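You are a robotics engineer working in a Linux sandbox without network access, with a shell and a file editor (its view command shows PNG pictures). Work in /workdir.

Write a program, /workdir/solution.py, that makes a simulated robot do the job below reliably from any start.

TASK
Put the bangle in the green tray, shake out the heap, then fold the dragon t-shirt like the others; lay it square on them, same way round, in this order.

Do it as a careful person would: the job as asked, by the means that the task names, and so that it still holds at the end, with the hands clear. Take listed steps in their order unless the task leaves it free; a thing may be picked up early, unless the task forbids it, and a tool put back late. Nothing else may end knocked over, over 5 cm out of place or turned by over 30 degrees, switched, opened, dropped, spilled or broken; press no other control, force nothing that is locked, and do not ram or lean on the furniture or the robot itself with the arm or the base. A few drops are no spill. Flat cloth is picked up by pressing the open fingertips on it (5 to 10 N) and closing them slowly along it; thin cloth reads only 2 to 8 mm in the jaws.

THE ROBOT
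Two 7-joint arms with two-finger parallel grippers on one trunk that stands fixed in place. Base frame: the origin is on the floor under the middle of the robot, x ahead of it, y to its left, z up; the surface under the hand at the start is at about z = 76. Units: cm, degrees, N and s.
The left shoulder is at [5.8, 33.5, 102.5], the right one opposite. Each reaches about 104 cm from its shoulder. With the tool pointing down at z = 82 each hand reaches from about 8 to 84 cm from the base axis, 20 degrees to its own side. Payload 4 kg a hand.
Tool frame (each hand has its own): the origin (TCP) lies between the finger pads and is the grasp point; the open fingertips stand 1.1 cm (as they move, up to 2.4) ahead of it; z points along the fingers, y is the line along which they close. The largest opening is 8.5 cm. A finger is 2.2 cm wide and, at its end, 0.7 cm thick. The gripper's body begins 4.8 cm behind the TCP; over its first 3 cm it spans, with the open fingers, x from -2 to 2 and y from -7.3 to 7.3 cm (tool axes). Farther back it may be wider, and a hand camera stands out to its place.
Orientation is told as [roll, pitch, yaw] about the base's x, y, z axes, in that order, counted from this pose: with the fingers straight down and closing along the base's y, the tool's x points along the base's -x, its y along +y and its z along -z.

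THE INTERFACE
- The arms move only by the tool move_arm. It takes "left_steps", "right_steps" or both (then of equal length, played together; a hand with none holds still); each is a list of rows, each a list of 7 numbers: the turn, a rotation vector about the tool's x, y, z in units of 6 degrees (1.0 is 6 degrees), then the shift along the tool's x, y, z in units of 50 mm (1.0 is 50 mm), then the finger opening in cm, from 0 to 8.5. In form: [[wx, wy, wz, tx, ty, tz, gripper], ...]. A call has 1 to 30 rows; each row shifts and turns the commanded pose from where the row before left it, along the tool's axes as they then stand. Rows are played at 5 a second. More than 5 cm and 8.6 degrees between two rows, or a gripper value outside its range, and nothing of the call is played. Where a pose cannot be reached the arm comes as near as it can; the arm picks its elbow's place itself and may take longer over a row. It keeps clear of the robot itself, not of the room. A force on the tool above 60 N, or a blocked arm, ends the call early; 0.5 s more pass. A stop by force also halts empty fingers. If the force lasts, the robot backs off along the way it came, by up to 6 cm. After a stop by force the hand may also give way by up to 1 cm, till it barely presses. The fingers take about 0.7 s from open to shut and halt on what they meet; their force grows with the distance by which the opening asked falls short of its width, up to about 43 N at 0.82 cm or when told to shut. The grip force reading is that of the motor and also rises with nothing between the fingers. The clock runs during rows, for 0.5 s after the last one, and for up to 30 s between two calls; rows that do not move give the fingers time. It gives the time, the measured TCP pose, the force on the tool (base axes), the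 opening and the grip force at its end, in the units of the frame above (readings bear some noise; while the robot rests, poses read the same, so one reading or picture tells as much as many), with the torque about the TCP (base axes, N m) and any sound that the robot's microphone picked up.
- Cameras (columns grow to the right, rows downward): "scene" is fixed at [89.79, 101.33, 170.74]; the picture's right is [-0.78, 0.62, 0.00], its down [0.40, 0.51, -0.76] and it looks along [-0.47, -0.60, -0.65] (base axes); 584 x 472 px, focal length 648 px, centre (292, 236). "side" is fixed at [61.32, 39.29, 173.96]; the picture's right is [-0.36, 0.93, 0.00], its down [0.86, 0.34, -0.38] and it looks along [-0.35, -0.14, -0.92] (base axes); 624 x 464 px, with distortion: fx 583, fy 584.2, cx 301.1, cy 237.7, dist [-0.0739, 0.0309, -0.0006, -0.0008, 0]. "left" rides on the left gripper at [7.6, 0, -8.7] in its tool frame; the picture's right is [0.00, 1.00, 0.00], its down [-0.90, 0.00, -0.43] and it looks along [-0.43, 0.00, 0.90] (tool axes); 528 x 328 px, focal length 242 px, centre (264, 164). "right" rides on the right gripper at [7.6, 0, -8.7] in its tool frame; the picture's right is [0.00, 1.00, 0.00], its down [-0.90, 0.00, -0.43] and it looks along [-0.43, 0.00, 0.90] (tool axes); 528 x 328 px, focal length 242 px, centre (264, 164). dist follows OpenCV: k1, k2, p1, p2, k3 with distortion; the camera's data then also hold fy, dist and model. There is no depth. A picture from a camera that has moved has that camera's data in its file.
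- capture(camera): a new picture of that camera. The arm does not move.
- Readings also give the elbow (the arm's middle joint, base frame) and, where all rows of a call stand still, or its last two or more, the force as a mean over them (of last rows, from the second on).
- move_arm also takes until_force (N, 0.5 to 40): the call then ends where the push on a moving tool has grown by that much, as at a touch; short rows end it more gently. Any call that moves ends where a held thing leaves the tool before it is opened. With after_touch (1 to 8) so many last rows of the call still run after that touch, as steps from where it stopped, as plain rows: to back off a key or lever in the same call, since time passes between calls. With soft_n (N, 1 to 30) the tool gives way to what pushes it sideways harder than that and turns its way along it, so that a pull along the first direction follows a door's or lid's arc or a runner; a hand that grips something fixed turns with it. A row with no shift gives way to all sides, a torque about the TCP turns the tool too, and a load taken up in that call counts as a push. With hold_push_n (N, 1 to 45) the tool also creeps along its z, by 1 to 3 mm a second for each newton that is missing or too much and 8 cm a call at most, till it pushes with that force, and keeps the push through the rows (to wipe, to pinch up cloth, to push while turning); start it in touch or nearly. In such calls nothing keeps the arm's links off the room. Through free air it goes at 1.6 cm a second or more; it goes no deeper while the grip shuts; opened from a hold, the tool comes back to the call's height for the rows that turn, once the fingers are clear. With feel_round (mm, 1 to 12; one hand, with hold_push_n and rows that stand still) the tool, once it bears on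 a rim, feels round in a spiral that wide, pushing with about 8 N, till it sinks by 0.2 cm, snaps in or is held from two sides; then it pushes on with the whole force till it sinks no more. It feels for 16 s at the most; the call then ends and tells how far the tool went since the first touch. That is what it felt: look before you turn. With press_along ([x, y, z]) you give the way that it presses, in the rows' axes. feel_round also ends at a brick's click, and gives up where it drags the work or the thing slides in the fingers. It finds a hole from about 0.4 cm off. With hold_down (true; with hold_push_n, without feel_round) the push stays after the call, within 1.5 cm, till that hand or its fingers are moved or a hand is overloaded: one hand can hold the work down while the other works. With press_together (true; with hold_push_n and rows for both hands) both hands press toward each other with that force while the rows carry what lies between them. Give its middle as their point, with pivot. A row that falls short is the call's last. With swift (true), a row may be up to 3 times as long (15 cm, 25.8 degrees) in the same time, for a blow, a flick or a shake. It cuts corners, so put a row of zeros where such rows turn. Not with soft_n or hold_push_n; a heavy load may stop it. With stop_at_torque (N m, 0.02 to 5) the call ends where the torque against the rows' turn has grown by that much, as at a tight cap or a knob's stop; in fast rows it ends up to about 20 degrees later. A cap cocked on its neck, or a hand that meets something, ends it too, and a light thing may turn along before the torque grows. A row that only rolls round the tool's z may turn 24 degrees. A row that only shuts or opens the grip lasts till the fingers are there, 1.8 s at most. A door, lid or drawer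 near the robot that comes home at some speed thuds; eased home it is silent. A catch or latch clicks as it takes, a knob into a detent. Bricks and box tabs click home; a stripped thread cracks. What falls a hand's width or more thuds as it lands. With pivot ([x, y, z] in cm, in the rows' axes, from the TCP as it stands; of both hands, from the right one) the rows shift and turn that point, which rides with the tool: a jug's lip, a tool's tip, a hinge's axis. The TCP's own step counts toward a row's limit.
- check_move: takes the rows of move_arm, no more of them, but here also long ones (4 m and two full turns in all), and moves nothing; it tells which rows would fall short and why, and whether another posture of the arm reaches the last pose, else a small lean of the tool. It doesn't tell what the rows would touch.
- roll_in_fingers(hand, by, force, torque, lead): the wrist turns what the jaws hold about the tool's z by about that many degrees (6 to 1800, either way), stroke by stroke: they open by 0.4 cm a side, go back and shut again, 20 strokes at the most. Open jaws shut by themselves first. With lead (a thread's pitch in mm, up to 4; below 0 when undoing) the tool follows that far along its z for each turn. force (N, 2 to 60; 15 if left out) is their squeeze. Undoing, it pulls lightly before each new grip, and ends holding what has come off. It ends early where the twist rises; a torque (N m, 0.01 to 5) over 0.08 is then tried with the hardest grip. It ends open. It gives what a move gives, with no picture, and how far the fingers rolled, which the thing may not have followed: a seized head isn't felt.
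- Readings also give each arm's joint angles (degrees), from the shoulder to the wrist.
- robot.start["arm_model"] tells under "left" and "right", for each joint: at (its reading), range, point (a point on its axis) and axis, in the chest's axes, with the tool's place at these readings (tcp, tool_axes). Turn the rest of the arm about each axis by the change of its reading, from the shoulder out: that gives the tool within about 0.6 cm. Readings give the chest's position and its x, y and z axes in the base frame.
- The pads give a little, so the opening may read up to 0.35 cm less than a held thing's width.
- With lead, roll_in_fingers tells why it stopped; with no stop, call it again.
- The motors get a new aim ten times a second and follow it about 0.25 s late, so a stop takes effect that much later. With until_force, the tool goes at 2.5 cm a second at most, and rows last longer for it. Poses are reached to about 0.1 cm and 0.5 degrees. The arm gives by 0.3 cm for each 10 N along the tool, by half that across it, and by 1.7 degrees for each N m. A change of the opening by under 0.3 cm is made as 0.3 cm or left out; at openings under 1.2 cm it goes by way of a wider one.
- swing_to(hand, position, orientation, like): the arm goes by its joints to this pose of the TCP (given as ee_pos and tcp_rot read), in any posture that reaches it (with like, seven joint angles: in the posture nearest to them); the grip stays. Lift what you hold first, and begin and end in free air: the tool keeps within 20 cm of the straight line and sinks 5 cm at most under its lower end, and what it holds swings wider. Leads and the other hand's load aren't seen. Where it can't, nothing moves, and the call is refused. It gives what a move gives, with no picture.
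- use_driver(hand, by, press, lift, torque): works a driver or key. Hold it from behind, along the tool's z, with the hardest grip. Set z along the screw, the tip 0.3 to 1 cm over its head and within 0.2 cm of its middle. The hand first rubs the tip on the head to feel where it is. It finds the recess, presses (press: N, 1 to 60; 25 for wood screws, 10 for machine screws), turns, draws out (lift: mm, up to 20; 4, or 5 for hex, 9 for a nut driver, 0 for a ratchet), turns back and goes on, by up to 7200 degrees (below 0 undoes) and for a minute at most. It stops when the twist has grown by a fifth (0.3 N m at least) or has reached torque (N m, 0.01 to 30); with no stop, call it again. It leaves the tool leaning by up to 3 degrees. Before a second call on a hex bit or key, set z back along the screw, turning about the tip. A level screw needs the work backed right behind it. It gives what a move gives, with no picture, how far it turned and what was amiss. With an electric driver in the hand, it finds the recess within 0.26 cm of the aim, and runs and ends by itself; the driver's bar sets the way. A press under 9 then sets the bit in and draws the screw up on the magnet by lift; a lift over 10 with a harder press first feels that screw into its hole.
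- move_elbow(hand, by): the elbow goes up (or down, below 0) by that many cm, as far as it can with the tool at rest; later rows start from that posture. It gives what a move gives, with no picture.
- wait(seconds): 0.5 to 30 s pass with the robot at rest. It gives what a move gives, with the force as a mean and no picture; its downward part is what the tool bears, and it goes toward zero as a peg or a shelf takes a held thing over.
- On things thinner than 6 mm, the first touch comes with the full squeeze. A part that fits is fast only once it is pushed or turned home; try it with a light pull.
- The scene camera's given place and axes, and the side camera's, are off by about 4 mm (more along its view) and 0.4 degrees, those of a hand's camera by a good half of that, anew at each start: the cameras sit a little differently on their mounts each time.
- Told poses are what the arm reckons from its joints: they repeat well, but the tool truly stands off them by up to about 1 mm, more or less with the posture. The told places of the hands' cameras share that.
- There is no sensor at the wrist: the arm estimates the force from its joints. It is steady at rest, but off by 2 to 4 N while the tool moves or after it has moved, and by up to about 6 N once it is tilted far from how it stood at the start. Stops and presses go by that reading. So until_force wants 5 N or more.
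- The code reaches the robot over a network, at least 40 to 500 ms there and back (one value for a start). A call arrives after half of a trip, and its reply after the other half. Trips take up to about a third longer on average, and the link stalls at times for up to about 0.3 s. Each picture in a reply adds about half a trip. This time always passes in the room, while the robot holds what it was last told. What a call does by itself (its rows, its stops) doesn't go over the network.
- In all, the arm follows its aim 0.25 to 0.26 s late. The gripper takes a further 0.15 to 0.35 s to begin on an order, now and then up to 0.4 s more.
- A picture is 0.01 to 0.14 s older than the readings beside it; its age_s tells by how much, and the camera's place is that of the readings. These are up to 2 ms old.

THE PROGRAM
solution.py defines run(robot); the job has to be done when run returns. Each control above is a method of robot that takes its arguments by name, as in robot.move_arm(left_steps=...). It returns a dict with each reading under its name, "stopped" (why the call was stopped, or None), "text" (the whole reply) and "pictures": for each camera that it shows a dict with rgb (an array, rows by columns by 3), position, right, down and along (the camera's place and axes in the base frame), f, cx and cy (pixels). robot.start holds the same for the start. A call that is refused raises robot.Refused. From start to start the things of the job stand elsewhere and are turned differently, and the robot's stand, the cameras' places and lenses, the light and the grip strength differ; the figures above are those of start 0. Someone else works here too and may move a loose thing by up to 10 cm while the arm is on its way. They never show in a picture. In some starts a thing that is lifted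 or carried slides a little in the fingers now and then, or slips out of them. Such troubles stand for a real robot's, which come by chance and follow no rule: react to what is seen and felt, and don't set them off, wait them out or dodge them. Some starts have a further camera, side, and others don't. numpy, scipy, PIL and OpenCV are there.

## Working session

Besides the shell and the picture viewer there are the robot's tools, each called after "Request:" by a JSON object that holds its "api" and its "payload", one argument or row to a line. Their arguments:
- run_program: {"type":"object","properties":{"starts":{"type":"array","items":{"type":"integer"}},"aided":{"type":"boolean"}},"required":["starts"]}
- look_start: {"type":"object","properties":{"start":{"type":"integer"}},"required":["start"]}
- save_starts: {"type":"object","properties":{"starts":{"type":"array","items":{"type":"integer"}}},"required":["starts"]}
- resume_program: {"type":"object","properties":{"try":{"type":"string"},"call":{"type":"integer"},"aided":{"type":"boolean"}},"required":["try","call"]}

Start 0 reads:
time_s: 0.0
left_ee_pos: [47.09, 59.91, 104.6]
left_tcp_rot: [0.1, 0.0, 0.0]
left_force: [0.0, 0.0, 0.0]
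left_ft_torque: [0.0, 0.0, 0.0]
left_finger_gap: 8.51
left_grip_force: 0.1
left_joint angles: [-16.7, 26.3, 27.4, 74.5, -11.8, 81.9, -136.8]
left_elbow: [24.0, 39.0, 140.09]
right_ee_pos: [45.28, 8.07, 106.25]
right_tcp_rot: [0.0, 0.0, -0.1]
right_force: [0.0, 0.0, 0.0]
right_ft_torque: [0.0, 0.0, 0.0]
right_finger_gap: 8.51
right_grip_force: 0.1
right_joint angles: [48.5, 37.1, 5.4, 50.8, -3.3, 92.2, 135.7]
right_elbow: [23.2, -14.3, 136.0]
chest position: [0.01, -0.01, 102.49]
chest axes: [[1.0, -0.0002, 0.0], [0.0002, 1.0, 0.0], [0.0, 0.0, 1.0]]
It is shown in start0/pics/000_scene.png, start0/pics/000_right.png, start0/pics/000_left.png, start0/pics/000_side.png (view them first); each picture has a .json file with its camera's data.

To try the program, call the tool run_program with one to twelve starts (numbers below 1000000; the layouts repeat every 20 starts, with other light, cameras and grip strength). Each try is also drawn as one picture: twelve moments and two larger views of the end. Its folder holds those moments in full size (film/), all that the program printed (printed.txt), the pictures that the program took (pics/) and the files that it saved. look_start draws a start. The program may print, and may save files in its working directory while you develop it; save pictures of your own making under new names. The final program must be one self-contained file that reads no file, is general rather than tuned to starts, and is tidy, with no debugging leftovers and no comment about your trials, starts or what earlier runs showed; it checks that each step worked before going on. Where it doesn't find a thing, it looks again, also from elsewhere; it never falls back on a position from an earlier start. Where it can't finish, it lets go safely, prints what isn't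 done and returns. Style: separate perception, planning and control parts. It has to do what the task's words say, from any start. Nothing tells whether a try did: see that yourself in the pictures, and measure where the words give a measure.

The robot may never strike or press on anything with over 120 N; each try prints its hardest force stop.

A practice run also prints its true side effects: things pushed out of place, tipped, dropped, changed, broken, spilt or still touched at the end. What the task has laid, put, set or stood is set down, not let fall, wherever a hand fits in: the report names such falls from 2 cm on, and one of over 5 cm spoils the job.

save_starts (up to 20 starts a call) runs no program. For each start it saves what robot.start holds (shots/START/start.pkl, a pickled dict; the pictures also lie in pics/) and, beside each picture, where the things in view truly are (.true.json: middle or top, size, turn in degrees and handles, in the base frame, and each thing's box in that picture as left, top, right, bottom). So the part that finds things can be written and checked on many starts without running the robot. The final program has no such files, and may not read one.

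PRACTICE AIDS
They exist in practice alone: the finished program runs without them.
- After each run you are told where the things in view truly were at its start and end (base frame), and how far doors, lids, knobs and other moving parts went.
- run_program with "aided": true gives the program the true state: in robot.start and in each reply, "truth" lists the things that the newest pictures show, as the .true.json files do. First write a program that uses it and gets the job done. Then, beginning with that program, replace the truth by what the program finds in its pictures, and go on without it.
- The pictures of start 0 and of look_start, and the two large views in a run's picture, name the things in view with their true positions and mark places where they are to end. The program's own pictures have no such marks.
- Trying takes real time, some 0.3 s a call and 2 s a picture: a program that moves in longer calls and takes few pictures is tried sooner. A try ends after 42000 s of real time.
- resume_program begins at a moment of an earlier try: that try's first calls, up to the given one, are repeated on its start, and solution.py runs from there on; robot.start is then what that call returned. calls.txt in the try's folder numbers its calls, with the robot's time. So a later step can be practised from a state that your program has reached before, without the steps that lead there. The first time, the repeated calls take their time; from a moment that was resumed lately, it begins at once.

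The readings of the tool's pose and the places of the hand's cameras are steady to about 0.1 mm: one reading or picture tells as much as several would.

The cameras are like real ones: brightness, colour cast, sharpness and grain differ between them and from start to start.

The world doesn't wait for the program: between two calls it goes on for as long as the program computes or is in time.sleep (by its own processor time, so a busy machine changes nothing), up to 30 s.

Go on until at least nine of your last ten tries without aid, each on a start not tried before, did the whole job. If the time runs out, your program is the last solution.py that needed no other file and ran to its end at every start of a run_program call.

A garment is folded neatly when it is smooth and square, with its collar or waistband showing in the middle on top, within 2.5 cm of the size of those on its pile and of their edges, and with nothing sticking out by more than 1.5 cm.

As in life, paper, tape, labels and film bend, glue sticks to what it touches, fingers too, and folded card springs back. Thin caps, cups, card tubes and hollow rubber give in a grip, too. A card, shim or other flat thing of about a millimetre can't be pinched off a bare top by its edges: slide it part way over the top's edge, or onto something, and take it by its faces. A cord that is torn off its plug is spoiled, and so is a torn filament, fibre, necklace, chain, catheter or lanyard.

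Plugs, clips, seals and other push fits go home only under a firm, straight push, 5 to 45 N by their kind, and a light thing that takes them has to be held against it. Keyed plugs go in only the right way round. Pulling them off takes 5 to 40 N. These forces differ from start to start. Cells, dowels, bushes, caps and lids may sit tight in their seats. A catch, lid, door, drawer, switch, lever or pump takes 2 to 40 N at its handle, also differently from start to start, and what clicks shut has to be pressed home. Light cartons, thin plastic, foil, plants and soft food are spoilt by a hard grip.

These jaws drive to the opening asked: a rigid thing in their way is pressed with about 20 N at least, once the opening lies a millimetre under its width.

```bash
cd /workdir; ls -laR . | head -50; cat start0/pics/*.json; nproc; free -g; python3 -c "import cv2, scipy, numpy; print(cv2.__version__, scipy.__version__, numpy.__version__)"
```

```text
.:
total 16
drwxr-xr-x  4 agent agent 4096 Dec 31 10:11 .
drwxr-xr-x 22 root  root  4096 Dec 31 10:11 ..
drwxr-xr-x  2 agent agent 4096 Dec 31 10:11 pics
drwxr-xr-x  3 agent agent 4096 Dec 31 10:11 start0

./pics:
total 8
drwxr-xr-x 2 agent agent 4096 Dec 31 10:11 .
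drwxr-xr-x 4 agent agent 4096 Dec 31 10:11 ..

./start0:
total 12
drwxr-xr-x 3 agent agent 4096 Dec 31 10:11 .
drwxr-xr-x 4 agent agent 4096 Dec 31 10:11 ..
drwxr-xr-x 2 agent agent 4096 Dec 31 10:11 pics

./start0/pics:
total 1244
drwxr-xr-x 2 agent agent   4096 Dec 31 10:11 .
drwxr-xr-x 3 agent agent   4096 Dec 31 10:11 ..
-rw-r--r-- 1 agent agent    192 Jan  1  1970 000_left.json
-rw-r--r-- 1 agent agent 180696 Jan  1  1970 000_left.png
-rw-r--r-- 1 agent agent    190 Jan  1  1970 000_right.json
-rw-r--r-- 1 agent agent 226838 Jan  1  1970 000_right.png
-rw-r--r-- 1 agent agent    196 Jan  1  1970 000_scene.json
-rw-r--r-- 1 agent agent 448910 Jan  1  1970 000_scene.png
-rw-r--r-- 1 agent agent    275 Jan  1  1970 000_side.json
-rw-r--r-- 1 agent agent 382771 Jan  1  1970 000_side.png
{"position": [39.59, 59.87, 113.36], "right": [-0.0028, 1.0, 0.0019], "down": [0.9028, 0.0016, 0.4301], "along": [0.4301, 0.0029, -0.9028], "f": 242.5, "cx": 264.0, "cy": 164.0, "age_s": 0.02}{"position": [37.81, 8.07, 114.92], "right": [-0.0014, 1.0, 0.0005], "down": [0.9027, 0.001, 0.4302], "along": [0.4302, 0.001, -0.9027], "f": 242.5, "cx": 264.0, "cy": 164.0, "age_s": 0.018}{"position": [89.79, 101.33, 170.74], "right": [-0.7847, 0.6198, 0.0], "down": [0.4017, 0.5086, -0.7615], "along": [-0.472, -0.5976, -0.6481], "f": 648.4, "cx": 292.0, "cy": 236.0, "age_s": 0.061}{"position": [61.32, 39.29, 173.96], "right": [-0.3633, 0.9317, 0.0], "down": [0.8615, 0.336, -0.3806], "along": [-0.3546, -0.1383, -0.9247], "f": 583.0, "cx": 301.1, "cy": 237.7, "fy": 584.2, "dist": [-0.0739, 0.0309, -0.0006, -0.0008, 0], "model": "radial", "age_s": 0.076}2
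               total        used        free      shared  buff/cache   available
Mem:               3           0           3           0           0           3
Swap:              0           0           0
4.12.0 1.16.1 2.3.5
```

View /workdir/start0/pics/000_scene.png

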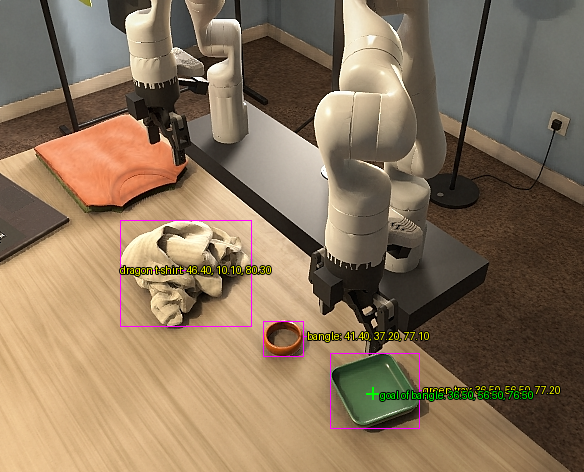

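View /workdir/start0/pics/000_side.png

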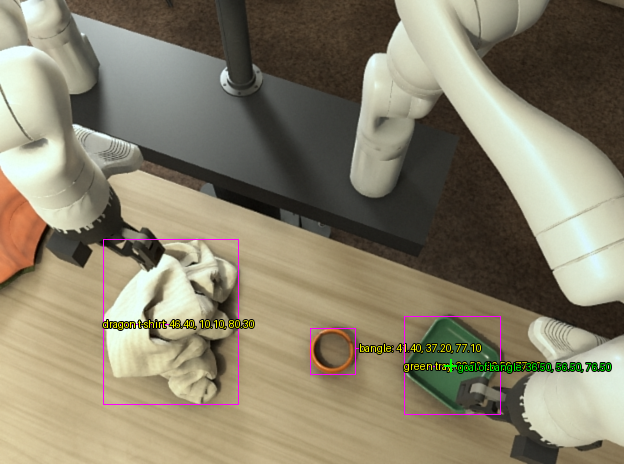

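View /workdir/start0/pics/000_left.png

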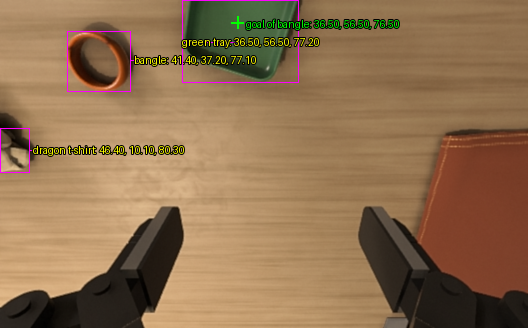

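View /workdir/start0/pics/000_right.png

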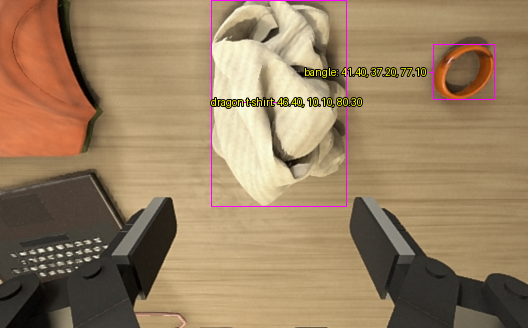

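Request:
{"api": "save_starts", "payload": {
  "starts": [0,1,2,3,4,5,6,7,8,9,10,11,12,13,14,15,16,17,18,19]
}}

```text
shots/0: start.pkl, pics/000_scene.true.json, pics/000_right.true.json, pics/000_left.true.json, pics/000_side.true.json
shots/1: start.pkl, pics/000_scene.true.json, pics/000_right.true.json, pics/000_left.true.json, pics/000_side.true.json
shots/2: start.pkl, pics/000_scene.true.json, pics/000_right.true.json, pics/000_left.true.json, pics/000_side.true.json
shots/3: start.pkl, pics/000_scene.true.json, pics/000_right.true.json, pics/000_left.true.json, pics/000_side.true.json
shots/4: start.pkl, pics/000_scene.true.json, pics/000_right.true.json, pics/000_left.true.json, pics/000_side.true.json
shots/5: start.pkl, pics/000_scene.true.json, pics/000_right.true.json, pics/000_left.true.json, pics/000_side.true.json
shots/6: start.pkl, pics/000_scene.true.json, pics/000_right.true.json, pics/000_left.true.json, pics/000_side.true.json
shots/7: start.pkl, pics/000_scene.true.json, pics/000_right.true.json, pics/000_left.true.json, pics/000_side.true.json
shots/8: start.pkl, pics/000_scene.true.json, pics/000_right.true.json, pics/000_left.true.json, pics/000_side.true.json
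shots/9: start.pkl, pics/000_scene.true.json, pics/000_right.true.json, pics/000_left.true.json, pics/000_side.true.json
shots/10: start.pkl, pics/000_scene.true.json, pics/000_right.true.json, pics/000_left.true.json, pics/000_side.true.json
shots/11: start.pkl, pics/000_scene.true.json, pics/000_right.true.json, pics/000_left.true.json, pics/000_side.true.json
shots/12: start.pkl, pics/000_scene.true.json, pics/000_right.true.json, pics/000_left.true.json, pics/000_side.true.json
shots/13: start.pkl, pics/000_scene.true.json, pics/000_right.true.json, pics/000_left.true.json, pics/000_side.true.json
shots/14: start.pkl, pics/000_scene.true.json, pics/000_right.true.json, pics/000_left.true.json, pics/000_side.true.json
shots/15: start.pkl, pics/000_scene.true.json, pics/000_right.true.json, pics/000_left.true.json, pics/000_side.true.json
shots/16: start.pkl, pics/000_scene.true.json, pics/000_right.true.json, pics/000_left.true.json, pics/000_side.true.json
shots/17: start.pkl, pics/000_scene.true.json, pics/000_right.true.json, pics/000_left.true.json, pics/000_side.true.json
shots/18: start.pkl, pics/000_scene.true.json, pics/000_right.true.json, pics/000_left.true.json, pics/000_side.true.json
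shots/19: start.pkl, pics/000_scene.true.json, pics/000_right.true.json, pics/000_left.true.json, pics/000_side.true.json
```

```bash
cd /workdir; ls shots/0/pics; cat shots/0/pics/000_scene.true.json; echo; python3 -c "
import pickle
d=pickle.load(open('shots/0/start.pkl','rb'))
for k,v in d.items():
    if k=='pictures':
        for c,p in v.items(): print(c,{a:(b if a!='rgb' else b.shape) for a,b in p.items()})
    else: print(k,v)
"
for i in $(seq 0 19); do echo $i; cat shots/$i/pics/000_scene.true.json; echo; done; pip list 2>/dev/null; which gcc g++ cc clang
```

```text
000_left.json
000_left.png
000_left.true.json
000_right.json
000_right.png
000_right.true.json
000_scene.json
000_scene.png
000_scene.true.json
000_side.json
000_side.png
000_side.true.json
{"time_s": 0.0, "things": [{"name": "bangle", "centre": [41.4, 37.2, 77.1], "size": [7.4, 7.4, 2.2], "yaw": -179.0, "tilt": 0, "foot_top_z": [76.0, 78.2], "box": [263, 321, 303, 356]}, {"name": "bangle tray", "top": [36.5, 56.5, 76.5], "size": [10.7, 10.7], "yaw": -107.0}, {"name": "dragon t-shirt", "centre": [46.4, 10.1, 80.3], "corners": [[58.5, 7.7, 84.2], [56.5, 21.1, 76.8], [34.1, 16.8, 76.6], [35.3, 3.0, 78.2]], "top_z": 90.1, "own_corners": [[52.7, 19.8, 76.2], [47.8, 15.6, 76.1], [35.2, 17.0, 77.1], [44.2, 17.5, 76.1]], "lies_open": 0.13, "neck": [40.4, 5.3, 78.3], "box": [120, 220, 251, 326]}, {"name": "green tray", "centre": [36.5, 56.5, 77.2], "size": [12.5, 12.5, 2.4], "yaw": -107.0, "tilt": 0, "foot_top_z": [76.0, 78.4], "box": [330, 353, 419, 428]}]}
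stopped None
text time_s: 0.0
left_ee_pos: [47.09, 59.91, 104.6]
left_tcp_rot: [0.1, 0.0, 0.0]
left_force: [0.0, 0.0, 0.0]
left_ft_torque: [0.0, 0.0, 0.0]
left_finger_gap: 8.51
left_grip_force: 0.1
left_joint angles: [-16.7, 26.3, 27.4, 74.5, -11.8, 81.9, -136.8]
left_elbow: [24.0, 39.0, 140.09]
right_ee_pos: [45.28, 8.07, 106.25]
right_tcp_rot: [0.0, 0.0, -0.1]
right_force: [0.0, 0.0, 0.0]
right_ft_torque: [0.0, 0.0, 0.0]
right_finger_gap: 8.51
right_grip_force: 0.1
right_joint angles: [48.5, 37.1, 5.4, 50.8, -3.3, 92.2, 135.7]
right_elbow: [23.2, -14.3, 136.0]
chest position: [0.01, -0.01, 102.49]
chest axes: [[1.0, -0.0002, 0.0], [0.0002, 1.0, 0.0], [0.0, 0.0, 1.0]]
time_s 0.0
left_ee_pos [47.09, 59.91, 104.6]
left_tcp_rot [0.1, 0.0, 0.0]
left_force [0.0, 0.0, 0.0]
left_ft_torque [0.0, 0.0, 0.0]
left_finger_gap 8.51
left_grip_force 0.1
left_joint angles [-16.7, 26.3, 27.4, 74.5, -11.8, 81.9, -136.8]
left_elbow [24.0, 39.0, 140.09]
right_ee_pos [45.28, 8.07, 106.25]
right_tcp_rot [0.0, 0.0, -0.1]
right_force [0.0, 0.0, 0.0]
right_ft_torque [0.0, 0.0, 0.0]
right_finger_gap 8.51
right_grip_force 0.1
right_joint angles [48.5, 37.1, 5.4, 50.8, -3.3, 92.2, 135.7]
right_elbow [23.2, -14.3, 136.0]
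chest position [0.01, -0.01, 102.49]
chest axes [[1.0, -0.0002, 0.0], [0.0002, 1.0, 0.0], [0.0, 0.0, 1.0]]
scene {'position': array([ 89.79, 101.33, 170.74]), 'right': array([-0.7847,  0.6198,  0.    ]), 'down': array([ 0.4017,  0.5086, -0.7615]), 'along': array([-0.472 , -0.5976, -0.6481]), 'f': 648.4, 'cx': 292.0, 'cy': 236.0, 'age_s': 0.061, 'rgb': (472, 584, 3)}
right {'position': array([ 37.81,   8.07, 114.92]), 'right': array([-1.4e-03,  1.0e+00,  5.0e-04]), 'down': array([0.9027, 0.001 , 0.4302]), 'along': array([ 0.4302,  0.001 , -0.9027]), 'f': 242.5, 'cx': 264.0, 'cy': 164.0, 'age_s': 0.018, 'rgb': (328, 528, 3)}
left {'position': array([ 39.59,  59.87, 113.36]), 'right': array([-0.0028,  1.    ,  0.0019]), 'down': array([0.9028, 0.0016, 0.4301]), 'along': array([ 0.4301,  0.0029, -0.9028]), 'f': 242.5, 'cx': 264.0, 'cy': 164.0, 'age_s': 0.02, 'rgb': (328, 528, 3)}
side {'position': array([ 61.32,  39.29, 173.96]), 'right': array([-0.3633,  0.9317,  0.    ]), 'down': array([ 0.8615,  0.336 , -0.3806]), 'along': array([-0.3546, -0.1383, -0.9247]), 'f': 583.0, 'cx': 301.1, 'cy': 237.7, 'fy': 584.2, 'dist': array([-0.0739,  0.0309, -0.0006, -0.0008,  0.    ]), 'model': 'radial', 'age_s': 0.076, 'rgb': (464, 624, 3)}
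arm_model {'left': {'at': [-16.68, 26.34, 27.39, 74.46, -11.84, 81.92, -136.75], 'range': [[-175.0, 175.0], [-126.0, 126.0], [-175.0, 175.0], [2.0, 145.0], [-175.0, 175.0], [-117.0, 117.0], [-175.0, 175.0]], 'point': [[6.0, 33.0, -12.84], [5.85, 33.52, 0.0], [14.6, 36.81, 18.85], [23.96, 39.02, 37.58], [39.4, 52.7, 34.54], [47.05, 59.88, 33.07], [47.06, 59.89, 16.32]], 'axis': [[0.0, 0.0, -1.0], [-0.2871, 0.9579, 0.0], [0.425, 0.1274, 0.8962], [-0.6499, 0.7321, 0.2041], [0.7209, 0.6788, -0.1394], [-0.6854, 0.7282, 0.001], [0.0002, 0.0016, -1.0]], 'slides': [False, False, False, False, False, False, False], 'tcp': [47.07, 59.92, 2.12], 'tool_axes': [[-1.0, -0.0004, -0.0002], [-0.0004, 1.0, 0.0016], [0.0002, 0.0016, -1.0]]}, 'right': {'at': [48.49, 37.07, 5.42, 50.81, -3.26, 92.23, 135.68], 'range': [[-175.0, 175.0], [-126.0, 126.0], [-175.0, 175.0], [2.0, 145.0], [-175.0, 175.0], [-117.0, 117.0], [-175.0, 175.0]], 'point': [[6.0, -33.0, -12.84], [6.4, -33.36, 0.0], [15.29, -24.28, 16.79], [23.25, -14.33, 33.54], [37.71, 0.67, 34.31], [45.28, 8.07, 34.73], [45.27, 8.08, 17.98]], 'axis': [[0.0, 0.0, 1.0], [-0.7488, 0.6628, 0.0], [-0.3995, -0.4514, -0.7979], [-0.6955, 0.7163, -0.057], [-0.7154, -0.6976, -0.0391], [-0.6982, 0.7159, -0.0001], [-0.0002, -0.0001, 1.0]], 'slides': [False, False, False, False, False, False, False], 'tcp': [45.28, 8.08, 3.78], 'tool_axes': [[-1.0, 0.0007, -0.0002], [0.0007, 1.0, 0.0001], [0.0002, 0.0001, -1.0]]}}
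0
{"time_s": 0.0, "things": [{"name": "bangle", "centre": [41.4, 37.2, 77.1], "size": [7.4, 7.4, 2.2], "yaw": -179.0, "tilt": 0, "foot_top_z": [76.0, 78.2], "box": [263, 321, 303, 356]}, {"name": "bangle tray", "top": [36.5, 56.5, 76.5], "size": [10.7, 10.7], "yaw": -107.0}, {"name": "dragon t-shirt", "centre": [46.4, 10.1, 80.3], "corners": [[58.5, 7.7, 84.2], [56.5, 21.1, 76.8], [34.1, 16.8, 76.6], [35.3, 3.0, 78.2]], "top_z": 90.1, "own_corners": [[52.7, 19.8, 76.2], [47.8, 15.6, 76.1], [35.2, 17.0, 77.1], [44.2, 17.5, 76.1]], "lies_open": 0.13, "neck": [40.4, 5.3, 78.3], "box": [120, 220, 251, 326]}, {"name": "green tray", "centre": [36.5, 56.5, 77.2], "size": [12.5, 12.5, 2.4], "yaw": -107.0, "tilt": 0, "foot_top_z": [76.0, 78.4], "box": [330, 353, 419, 428]}]}
1
{"time_s": 0.0, "things": [{"name": "bangle", "centre": [39.7, 31.4, 77.1], "size": [7.4, 7.4, 2.2], "yaw": -147.0, "tilt": 0, "foot_top_z": [76.0, 78.2], "box": [336, 316, 383, 356]}, {"name": "bangle tray", "top": [42.3, 47.5, 76.5], "size": [10.7, 10.7], "yaw": -78.0}, {"name": "dragon t-shirt", "centre": [44.7, -1.3, 80.3], "corners": [[55.0, 8.1, 76.6], [41.6, 11.5, 78.2], [38.4, -12.1, 84.2], [51.7, -14.5, 76.8]], "top_z": 90.1, "own_corners": [[51.8, -10.5, 76.2], [49.4, -4.5, 76.1], [54.8, 7.0, 77.1], [52.4, -1.7, 76.1]], "lies_open": 0.13, "neck": [42.1, 5.9, 78.3], "box": [40, 291, 249, 432]}, {"name": "green tray", "centre": [42.3, 47.5, 77.2], "size": [12.5, 12.5, 2.4], "yaw": -78.0, "tilt": 0, "foot_top_z": [76.0, 78.4], "box": [414, 305, 518, 377]}]}
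2
{"time_s": 0.0, "things": [{"name": "bangle", "centre": [48.6, 28.5, 77.1], "size": [7.4, 7.4, 2.2], "yaw": 141.0, "tilt": 0, "foot_top_z": [76.0, 78.2], "box": [238, 285, 277, 321]}, {"name": "bangle tray", "top": [52.2, 44.7, 76.5], "size": [10.7, 10.7], "yaw": -118.0}, {"name": "dragon t-shirt", "centre": [53.8, 0.7, 80.3], "corners": [[67.0, 0.0, 78.2], [45.3, 9.8, 84.2], [39.2, -2.3, 76.8], [59.9, -11.9, 76.6]], "top_z": 90.1, "own_corners": [[43.0, -3.5, 76.2], [49.4, -2.9, 76.1], [58.9, -11.4, 77.1], [51.2, -6.6, 76.1]], "lies_open": 0.13, "neck": [61.5, 1.1, 78.3], "box": [239, 168, 350, 246]}, {"name": "green tray", "centre": [52.2, 44.7, 77.2], "size": [12.5, 12.5, 2.4], "yaw": -118.0, "tilt": 0, "foot_top_z": [76.0, 78.4], "box": [149, 323, 245, 409]}]}
3
{"time_s": 0.0, "things": [{"name": "bangle", "centre": [41.0, 24.8, 77.1], "size": [7.4, 7.4, 2.2], "yaw": -82.0, "tilt": 0, "foot_top_z": [76.0, 78.2], "box": [303, 305, 352, 347]}, {"name": "bangle tray", "top": [47.1, 46.7, 76.5], "size": [10.7, 10.7], "yaw": -56.0}, {"name": "dragon t-shirt", "centre": [48.7, 0.5, 80.3], "corners": [[61.9, 1.7, 78.2], [39.0, 8.2, 84.2], [34.7, -4.6, 76.8], [56.5, -11.1, 76.6]], "top_z": 90.1, "own_corners": [[38.7, -5.2, 76.2], [44.9, -3.7, 76.1], [55.5, -10.7, 77.1], [47.2, -7.1, 76.1]], "lies_open": 0.13, "neck": [56.3, 2.1, 78.3], "box": [71, 284, 243, 472]}, {"name": "green tray", "centre": [47.1, 46.7, 77.2], "size": [12.5, 12.5, 2.4], "yaw": -56.0, "tilt": 0, "foot_top_z": [76.0, 78.4], "box": [427, 294, 537, 377]}]}
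4
{"time_s": 0.0, "things": [{"name": "bangle", "centre": [52.0, 33.5, 77.1], "size": [7.4, 7.4, 2.2], "yaw": -34.0, "tilt": 0, "foot_top_z": [76.0, 78.2], "box": [365, 276, 410, 318]}, {"name": "bangle tray", "top": [45.8, 52.0, 76.5], "size": [10.7, 10.7], "yaw": -84.0}, {"name": "dragon t-shirt", "centre": [56.2, 4.3, 80.3], "corners": [[70.9, 7.2, 76.8], [50.2, 17.0, 76.6], [43.0, 5.1, 78.2], [64.6, -4.8, 84.2]], "top_z": 90.1, "own_corners": [[67.0, 8.4, 76.2], [60.6, 7.9, 76.1], [51.2, 16.4, 77.1], [58.8, 11.6, 76.1]], "lies_open": 0.13, "neck": [48.5, 3.9, 78.3], "box": [158, 288, 297, 464]}, {"name": "green tray", "centre": [45.8, 52.0, 77.2], "size": [12.5, 12.5, 2.4], "yaw": -84.0, "tilt": 0, "foot_top_z": [76.0, 78.4], "box": [424, 201, 512, 273]}]}
5
{"time_s": 0.0, "things": [{"name": "bangle", "centre": [43.1, 33.0, 77.1], "size": [7.4, 7.4, 2.2], "yaw": -71.0, "tilt": 0, "foot_top_z": [76.0, 78.2], "box": [373, 287, 423, 329]}, {"name": "bangle tray", "top": [39.9, 52.0, 76.5], "size": [10.7, 10.7], "yaw": -75.0}, {"name": "dragon t-shirt", "centre": [48.8, 5.5, 80.3], "corners": [[61.9, 6.4, 78.2], [39.3, 13.6, 84.2], [34.5, 0.9, 76.8], [56.2, -6.3, 76.6]], "top_z": 90.1, "own_corners": [[38.5, 0.1, 76.2], [44.8, 1.4, 76.1], [55.2, -5.9, 77.1], [47.0, -2.0, 76.1]], "lies_open": 0.13, "neck": [56.3, 6.9, 78.3], "box": [174, 298, 335, 472]}, {"name": "green tray", "centre": [39.9, 52.0, 77.2], "size": [12.5, 12.5, 2.4], "yaw": -75.0, "tilt": 0, "foot_top_z": [76.0, 78.4], "box": [427, 222, 521, 287]}]}
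6
{"time_s": 0.0, "things": [{"name": "bangle", "centre": [43.0, 24.1, 77.1], "size": [7.4, 7.4, 2.2], "yaw": -15.0, "tilt": 0, "foot_top_z": [76.0, 78.2], "box": [219, 261, 255, 293]}, {"name": "bangle tray", "top": [34.7, 47.1, 76.5], "size": [10.7, 10.7], "yaw": -113.0}, {"name": "dragon t-shirt", "centre": [44.6, -0.1, 80.1], "corners": [[55.8, 4.0, 76.7], [43.2, 14.3, 77.2], [34.1, -4.1, 81.3], [49.9, -13.2, 76.2]], "top_z": 90.1, "own_corners": [[43.5, 14.1, 76.2], [46.3, 0.5, 76.1], [34.3, 4.9, 76.3], [49.2, 9.3, 76.1]], "lies_open": 0.13, "neck": [49.1, -13.4, 76.9], "box": [199, 156, 293, 246]}, {"name": "green tray", "centre": [34.7, 47.1, 77.2], "size": [12.5, 12.5, 2.4], "yaw": -113.0, "tilt": 0, "foot_top_z": [76.0, 78.4], "box": [214, 338, 306, 422]}]}
7
{"time_s": 0.0, "things": [{"name": "bangle", "centre": [53.5, 35.2, 77.1], "size": [7.4, 7.4, 2.2], "yaw": 133.0, "tilt": 0, "foot_top_z": [76.0, 78.2], "box": [345, 298, 384, 330]}, {"name": "bangle tray", "top": [55.8, 50.3, 76.5], "size": [10.7, 10.7], "yaw": -114.0}, {"name": "dragon t-shirt", "centre": [60.1, 8.6, 80.3], "corners": [[70.8, -1.8, 76.8], [67.1, 20.7, 76.6], [53.3, 19.9, 78.2], [57.3, -3.5, 84.2]], "top_z": 90.1, "own_corners": [[69.6, 2.0, 76.2], [65.6, 7.0, 76.1], [67.3, 19.6, 77.1], [67.6, 10.6, 76.1]], "lies_open": 0.13, "neck": [55.4, 14.7, 78.3], "box": [158, 309, 320, 438]}, {"name": "green tray", "centre": [55.8, 50.3, 77.2], "size": [12.5, 12.5, 2.4], "yaw": -114.0, "tilt": 0, "foot_top_z": [76.0, 78.4], "box": [407, 278, 478, 327]}]}
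8
{"time_s": 0.0, "things": [{"name": "bangle", "centre": [58.9, 44.7, 77.1], "size": [7.4, 7.4, 2.2], "yaw": -161.0, "tilt": 0, "foot_top_z": [76.0, 78.2], "box": [289, 342, 337, 389]}, {"name": "bangle tray", "top": [55.6, 68.0, 76.5], "size": [10.7, 10.7], "yaw": -99.0}, {"name": "dragon t-shirt", "centre": [58.7, 15.4, 80.3], "corners": [[71.7, 17.5, 78.2], [48.5, 22.5, 84.2], [45.0, 9.4, 76.8], [67.3, 4.4, 76.6]], "top_z": 90.1, "own_corners": [[49.0, 9.0, 76.2], [55.2, 10.9, 76.1], [66.2, 4.6, 77.1], [57.7, 7.8, 76.1]], "lies_open": 0.13, "neck": [66.1, 17.5, 78.3], "box": [50, 253, 206, 411]}, {"name": "green tray", "centre": [55.6, 68.0, 77.2], "size": [12.5, 12.5, 2.4], "yaw": -99.0, "tilt": 0, "foot_top_z": [76.0, 78.4], "box": [420, 330, 513, 421]}]}
9
{"time_s": 0.0, "things": [{"name": "bangle", "centre": [45.5, 31.7, 77.1], "size": [7.4, 7.4, 2.2], "yaw": -83.0, "tilt": 0, "foot_top_z": [76.0, 78.2], "box": [372, 309, 423, 355]}, {"name": "bangle tray", "top": [40.7, 48.7, 76.5], "size": [10.7, 10.7], "yaw": -106.0}, {"name": "dragon t-shirt", "centre": [50.4, 6.3, 80.3], "corners": [[57.7, 16.4, 84.2], [44.6, 20.1, 76.8], [39.3, -2.1, 76.6], [52.4, -6.8, 78.2]], "top_z": 90.1, "own_corners": [[44.2, 16.0, 76.2], [46.0, 9.9, 76.1], [39.6, -1.0, 77.1], [42.8, 7.4, 76.1]], "lies_open": 0.13, "neck": [52.4, -1.2, 78.3], "box": [131, 347, 357, 472]}, {"name": "green tray", "centre": [40.7, 48.7, 77.2], "size": [12.5, 12.5, 2.4], "yaw": -106.0, "tilt": 0, "foot_top_z": [76.0, 78.4], "box": [423, 237, 520, 305]}]}
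10
{"time_s": 0.0, "things": [{"name": "bangle", "centre": [40.0, 30.9, 77.1], "size": [7.4, 7.4, 2.2], "yaw": -105.0, "tilt": 0, "foot_top_z": [76.0, 78.2], "box": [307, 306, 346, 341]}, {"name": "bangle tray", "top": [30.8, 49.7, 76.5], "size": [10.7, 10.7], "yaw": -85.0}, {"name": "dragon t-shirt", "centre": [45.3, 5.1, 80.1], "corners": [[55.5, 10.1, 81.3], [38.9, 17.6, 76.2], [34.6, 0.0, 76.7], [48.2, -9.1, 77.2]], "top_z": 90.1, "own_corners": [[47.9, -8.9, 76.2], [43.8, 4.3, 76.1], [56.2, 1.2, 76.3], [41.7, -4.7, 76.1]], "lies_open": 0.13, "neck": [39.6, 17.9, 76.9], "box": [115, 303, 263, 434]}, {"name": "green tray", "centre": [30.8, 49.7, 77.2], "size": [12.5, 12.5, 2.4], "yaw": -85.0, "tilt": 0, "foot_top_z": [76.0, 78.4], "box": [365, 243, 440, 299]}]}
11
{"time_s": 0.0, "things": [{"name": "bangle", "centre": [42.7, 30.5, 77.1], "size": [7.4, 7.4, 2.2], "yaw": 54.0, "tilt": 0, "foot_top_z": [76.0, 78.2], "box": [258, 315, 306, 361]}, {"name": "bangle tray", "top": [39.7, 57.3, 76.5], "size": [10.7, 10.7], "yaw": -76.0}, {"name": "dragon t-shirt", "centre": [44.6, 5.0, 80.1], "corners": [[56.5, 4.1, 76.7], [49.3, 18.8, 77.2], [33.4, 5.8, 81.3], [43.9, -9.0, 76.2]], "top_z": 90.1, "own_corners": [[49.5, 18.4, 76.2], [46.4, 4.9, 76.1], [37.3, 13.9, 76.3], [52.7, 11.7, 76.1]], "lies_open": 0.13, "neck": [43.2, -8.8, 76.9], "box": [88, 203, 220, 348]}, {"name": "green tray", "centre": [39.7, 57.3, 77.2], "size": [12.5, 12.5, 2.4], "yaw": -76.0, "tilt": 0, "foot_top_z": [76.0, 78.4], "box": [396, 364, 493, 465]}]}
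12
{"time_s": 0.0, "things": [{"name": "bangle", "centre": [55.9, 40.8, 77.1], "size": [7.4, 7.4, 2.2], "yaw": -77.0, "tilt": 0, "foot_top_z": [76.0, 78.2], "box": [356, 310, 396, 342]}, {"name": "bangle tray", "top": [54.0, 60.3, 76.5], "size": [10.7, 10.7], "yaw": -76.0}, {"name": "dragon t-shirt", "centre": [59.7, 15.2, 80.1], "corners": [[68.9, 7.6, 77.1], [70.5, 25.0, 77.2], [51.2, 22.7, 79.1], [52.3, 3.2, 76.2]], "top_z": 90.1, "own_corners": [[70.4, 24.6, 76.2], [61.2, 14.3, 76.1], [57.5, 26.5, 76.3], [70.0, 17.1, 76.1]], "lies_open": 0.13, "neck": [51.7, 3.7, 76.9], "box": [183, 317, 355, 447]}, {"name": "folded orange t-shirt", "centre": [54.8, -30.3, 78.9], "size": [28.6, 37.2, 2.0], "yaw": 1.0, "tilt": 0, "foot_top_z": [78.0, 79.9], "box": [0, 382, 111, 472]}]}
13
{"time_s": 0.0, "things": [{"name": "bangle", "centre": [52.5, 37.5, 77.1], "size": [7.4, 7.4, 2.2], "yaw": -148.0, "tilt": 0, "foot_top_z": [76.0, 78.2], "box": [359, 249, 404, 290]}, {"name": "bangle tray", "top": [54.4, 57.7, 76.5], "size": [10.7, 10.7], "yaw": -90.0}, {"name": "dragon t-shirt", "centre": [61.3, 9.5, 80.3], "corners": [[75.4, 14.5, 76.8], [53.5, 21.1, 76.6], [48.1, 8.3, 78.2], [70.9, 1.7, 84.2]], "top_z": 90.1, "own_corners": [[71.4, 15.1, 76.2], [65.1, 13.7, 76.1], [54.5, 20.7, 77.1], [62.8, 17.0, 76.1]], "lies_open": 0.13, "neck": [53.7, 7.9, 78.3], "box": [214, 320, 375, 472]}, {"name": "green tray", "centre": [54.4, 57.7, 77.2], "size": [12.5, 12.5, 2.4], "yaw": -90.0, "tilt": 0, "foot_top_z": [76.0, 78.4], "box": [428, 180, 519, 254]}]}
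14
{"time_s": 0.0, "things": [{"name": "bangle", "centre": [58.0, 29.4, 77.1], "size": [7.4, 7.4, 2.2], "yaw": -168.0, "tilt": 0, "foot_top_z": [76.0, 78.2], "box": [302, 320, 349, 364]}, {"name": "bangle tray", "top": [55.2, 55.8, 76.5], "size": [10.7, 10.7], "yaw": -91.0}, {"name": "dragon t-shirt", "centre": [60.2, 5.3, 80.1], "corners": [[70.8, -4.7, 77.2], [65.6, 15.2, 81.3], [47.7, 11.8, 76.2], [54.4, -5.1, 76.7]], "top_z": 90.1, "own_corners": [[70.3, -4.7, 76.2], [59.4, 3.7, 76.1], [71.3, 8.3, 76.3], [62.9, -4.8, 76.1]], "lies_open": 0.13, "neck": [48.2, 12.4, 76.9], "box": [77, 300, 247, 459]}, {"name": "green tray", "centre": [55.2, 55.8, 77.2], "size": [12.5, 12.5, 2.4], "yaw": -91.0, "tilt": 0, "foot_top_z": [76.0, 78.4], "box": [429, 272, 522, 337]}]}
15
{"time_s": 0.0, "things": [{"name": "bangle", "centre": [38.5, 37.6, 77.1], "size": [7.4, 7.4, 2.2], "yaw": 179.0, "tilt": 0, "foot_top_z": [76.0, 78.2], "box": [358, 235, 397, 269]}, {"name": "bangle tray", "top": [45.9, 55.6, 76.5], "size": [10.7, 10.7], "yaw": -71.0}, {"name": "dragon t-shirt", "centre": [51.1, 4.2, 80.3], "corners": [[66.0, 6.0, 76.8], [46.1, 17.3, 76.6], [38.0, 6.0, 78.2], [58.8, -5.5, 84.2]], "top_z": 90.1, "own_corners": [[62.2, 7.5, 76.2], [55.8, 7.5, 76.1], [47.1, 16.7, 77.1], [54.3, 11.2, 76.1]], "lies_open": 0.13, "neck": [43.4, 4.4, 78.3], "box": [178, 301, 315, 463]}, {"name": "green tray", "centre": [45.9, 55.6, 77.2], "size": [12.5, 12.5, 2.4], "yaw": -71.0, "tilt": 0, "foot_top_z": [76.0, 78.4], "box": [435, 211, 517, 276]}]}
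16
{"time_s": 0.0, "things": [{"name": "bangle", "centre": [37.0, 31.1, 77.1], "size": [7.4, 7.4, 2.2], "yaw": 31.0, "tilt": 0, "foot_top_z": [76.0, 78.2], "box": [362, 295, 407, 332]}, {"name": "bangle tray", "top": [37.0, 46.6, 76.5], "size": [10.7, 10.7], "yaw": -91.0}, {"name": "dragon t-shirt", "centre": [44.9, -0.4, 80.1], "corners": [[58.7, -3.0, 76.2], [48.7, 10.9, 77.1], [31.9, 6.2, 77.2], [42.6, -11.4, 81.3]], "top_z": 90.1, "own_corners": [[32.3, 6.3, 76.2], [45.2, 1.4, 76.1], [35.1, -6.4, 76.3], [39.4, 8.5, 76.1]], "lies_open": 0.13, "neck": [58.5, -3.7, 76.9], "box": [132, 326, 309, 472]}, {"name": "green tray", "centre": [37.0, 46.6, 77.2], "size": [12.5, 12.5, 2.4], "yaw": -91.0, "tilt": 0, "foot_top_z": [76.0, 78.4], "box": [414, 260, 506, 318]}]}
17
{"time_s": 0.0, "things": [{"name": "bangle", "centre": [54.8, 28.9, 77.1], "size": [7.4, 7.4, 2.2], "yaw": 83.0, "tilt": 0, "foot_top_z": [76.0, 78.2], "box": [356, 297, 403, 341]}, {"name": "bangle tray", "top": [51.3, 48.0, 76.5], "size": [10.7, 10.7], "yaw": -79.0}, {"name": "dragon t-shirt", "centre": [60.0, 0.4, 80.1], "corners": [[74.4, -1.3, 77.2], [58.3, 11.5, 81.3], [46.1, -2.0, 76.2], [61.6, -11.4, 76.7]], "top_z": 90.1, "own_corners": [[74.1, -1.5, 76.2], [60.3, -1.4, 76.1], [67.1, 9.4, 76.3], [68.2, -6.1, 76.1]], "lies_open": 0.13, "neck": [46.1, -1.2, 76.9], "box": [130, 310, 292, 472]}, {"name": "green tray", "centre": [51.3, 48.0, 77.2], "size": [12.5, 12.5, 2.4], "yaw": -79.0, "tilt": 0, "foot_top_z": [76.0, 78.4], "box": [427, 232, 523, 309]}]}
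18
{"time_s": 0.0, "things": [{"name": "bangle", "centre": [58.4, 25.7, 77.1], "size": [7.4, 7.4, 2.2], "yaw": 75.0, "tilt": 0, "foot_top_z": [76.0, 78.2], "box": [396, 259, 442, 298]}, {"name": "bangle tray", "top": [50.1, 43.4, 76.5], "size": [10.7, 10.7], "yaw": -77.0}, {"name": "dragon t-shirt", "centre": [59.0, -5.9, 80.3], "corners": [[72.8, -3.9, 76.6], [63.6, 6.4, 78.2], [47.8, -11.3, 84.2], [57.4, -20.8, 76.8]], "top_z": 90.1, "own_corners": [[59.7, -17.5, 76.2], [61.1, -11.2, 76.1], [72.0, -4.7, 77.1], [65.2, -10.6, 76.1]], "lies_open": 0.13, "neck": [60.9, 1.5, 78.3], "box": [272, 359, 478, 472]}, {"name": "green tray", "centre": [50.1, 43.4, 77.2], "size": [12.5, 12.5, 2.4], "yaw": -77.0, "tilt": 0, "foot_top_z": [76.0, 78.4], "box": [364, 179, 431, 230]}]}
19
{"time_s": 0.0, "things": [{"name": "bangle", "centre": [34.6, 47.9, 77.1], "size": [7.4, 7.4, 2.2], "yaw": -143.0, "tilt": 0, "foot_top_z": [76.0, 78.2], "box": [395, 226, 443, 267]}, {"name": "bangle tray", "top": [33.0, 63.5, 76.5], "size": [10.7, 10.7], "yaw": -110.0}, {"name": "dragon t-shirt", "centre": [45.0, 15.4, 80.1], "corners": [[59.4, 13.5, 77.2], [43.5, 26.6, 81.3], [31.1, 13.2, 76.2], [46.4, 3.5, 76.7]], "top_z": 90.1, "own_corners": [[59.1, 13.3, 76.2], [45.2, 13.6, 76.1], [52.2, 24.4, 76.3], [53.1, 8.8, 76.1]], "lies_open": 0.13, "neck": [31.1, 14.0, 76.9], "box": [239, 325, 407, 472]}, {"name": "green tray", "centre": [33.0, 63.5, 77.2], "size": [12.5, 12.5, 2.4], "yaw": -110.0, "tilt": 0, "foot_top_z": [76.0, 78.4], "box": [425, 161, 519, 227]}, {"name": "folded orange t-shirt", "centre": [39.3, -31.3, 78.9], "size": [28.6, 37.2, 2.0], "yaw": 0.0, "tilt": 0, "foot_top_z": [78.0, 79.9]}, {"name": "folded green t-shirt", "centre": [39.7, -30.4, 76.9], "size": [28.6, 37.2, 2.0], "yaw": -1.0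, "tilt": 0, "foot_top_z": [75.6, 78.2]}]}which: no gcc in (/usr/local/sbin:/usr/local/bin:/usr/sbin:/usr/bin:/sbin:/bin)
which: no g++ in (/usr/local/sbin:/usr/local/bin:/usr/sbin:/usr/bin:/sbin:/bin)
which: no cc in (/usr/local/sbin:/usr/local/bin:/usr/sbin:/usr/bin:/sbin:/bin)
which: no clang in (/usr/local/sbin:/usr/local/bin:/usr/sbin:/usr/bin:/sbin:/bin)
```

```bash
cd /workdir; mkdir -p dev tmp; cat > dev/mont.py <<'E'
import cv2, numpy as np, sys
def mont(files, cols, out, w=None, labels=None):
    ims=[cv2.imread(f) if isinstance(f,str) else f for f in files]
    if w: ims=[cv2.resize(i,(w,int(i.shape[0]*w/i.shape[1])),interpolation=cv2.INTER_AREA) for i in ims]
    H=max(i.shape[0] for i in ims); W=max(i.shape[1] for i in ims)
    rows=(len(ims)+cols-1)//cols
    M=np.zeros((rows*H,cols*W,3),np.uint8)
    for k,i in enumerate(ims):
        r,c=divmod(k,cols); i=i.copy()
        if i.ndim==2: i=cv2.cvtColor(i,cv2.COLOR_GRAY2BGR)
        if labels: cv2.putText(i,str(labels[k]),(4,18),0,0.55,(0,0,0),3); cv2.putText(i,str(labels[k]),(4,18),0,0.55,(0,255,255),1)
        M[r*H:r*H+i.shape[0],c*W:c*W+i.shape[1]]=i
    cv2.imwrite(out,M)
if __name__=='__main__':
    out=sys.argv[1]; cols=int(sys.argv[2]); w=int(sys.argv[3]); fs=sys.argv[4:]
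    mont(fs,cols,out,w or None,['/'.join(f.split('/')[-3:]) for f in fs])
E
python3 dev/mont.py tmp/a.png 3 0 shots/{1,2,3,4,5,6}/pics/000_scene.png;python3 dev/mont.py tmp/b.png 3 0 shots/{7,8,9,10,11,12}/pics/000_scene.png; python3 dev/mont.py tmp/c.png 3 0 shots/{13,14,15,16,17,18,19}/pics/000_scene.png
```

```text
(no output)
```

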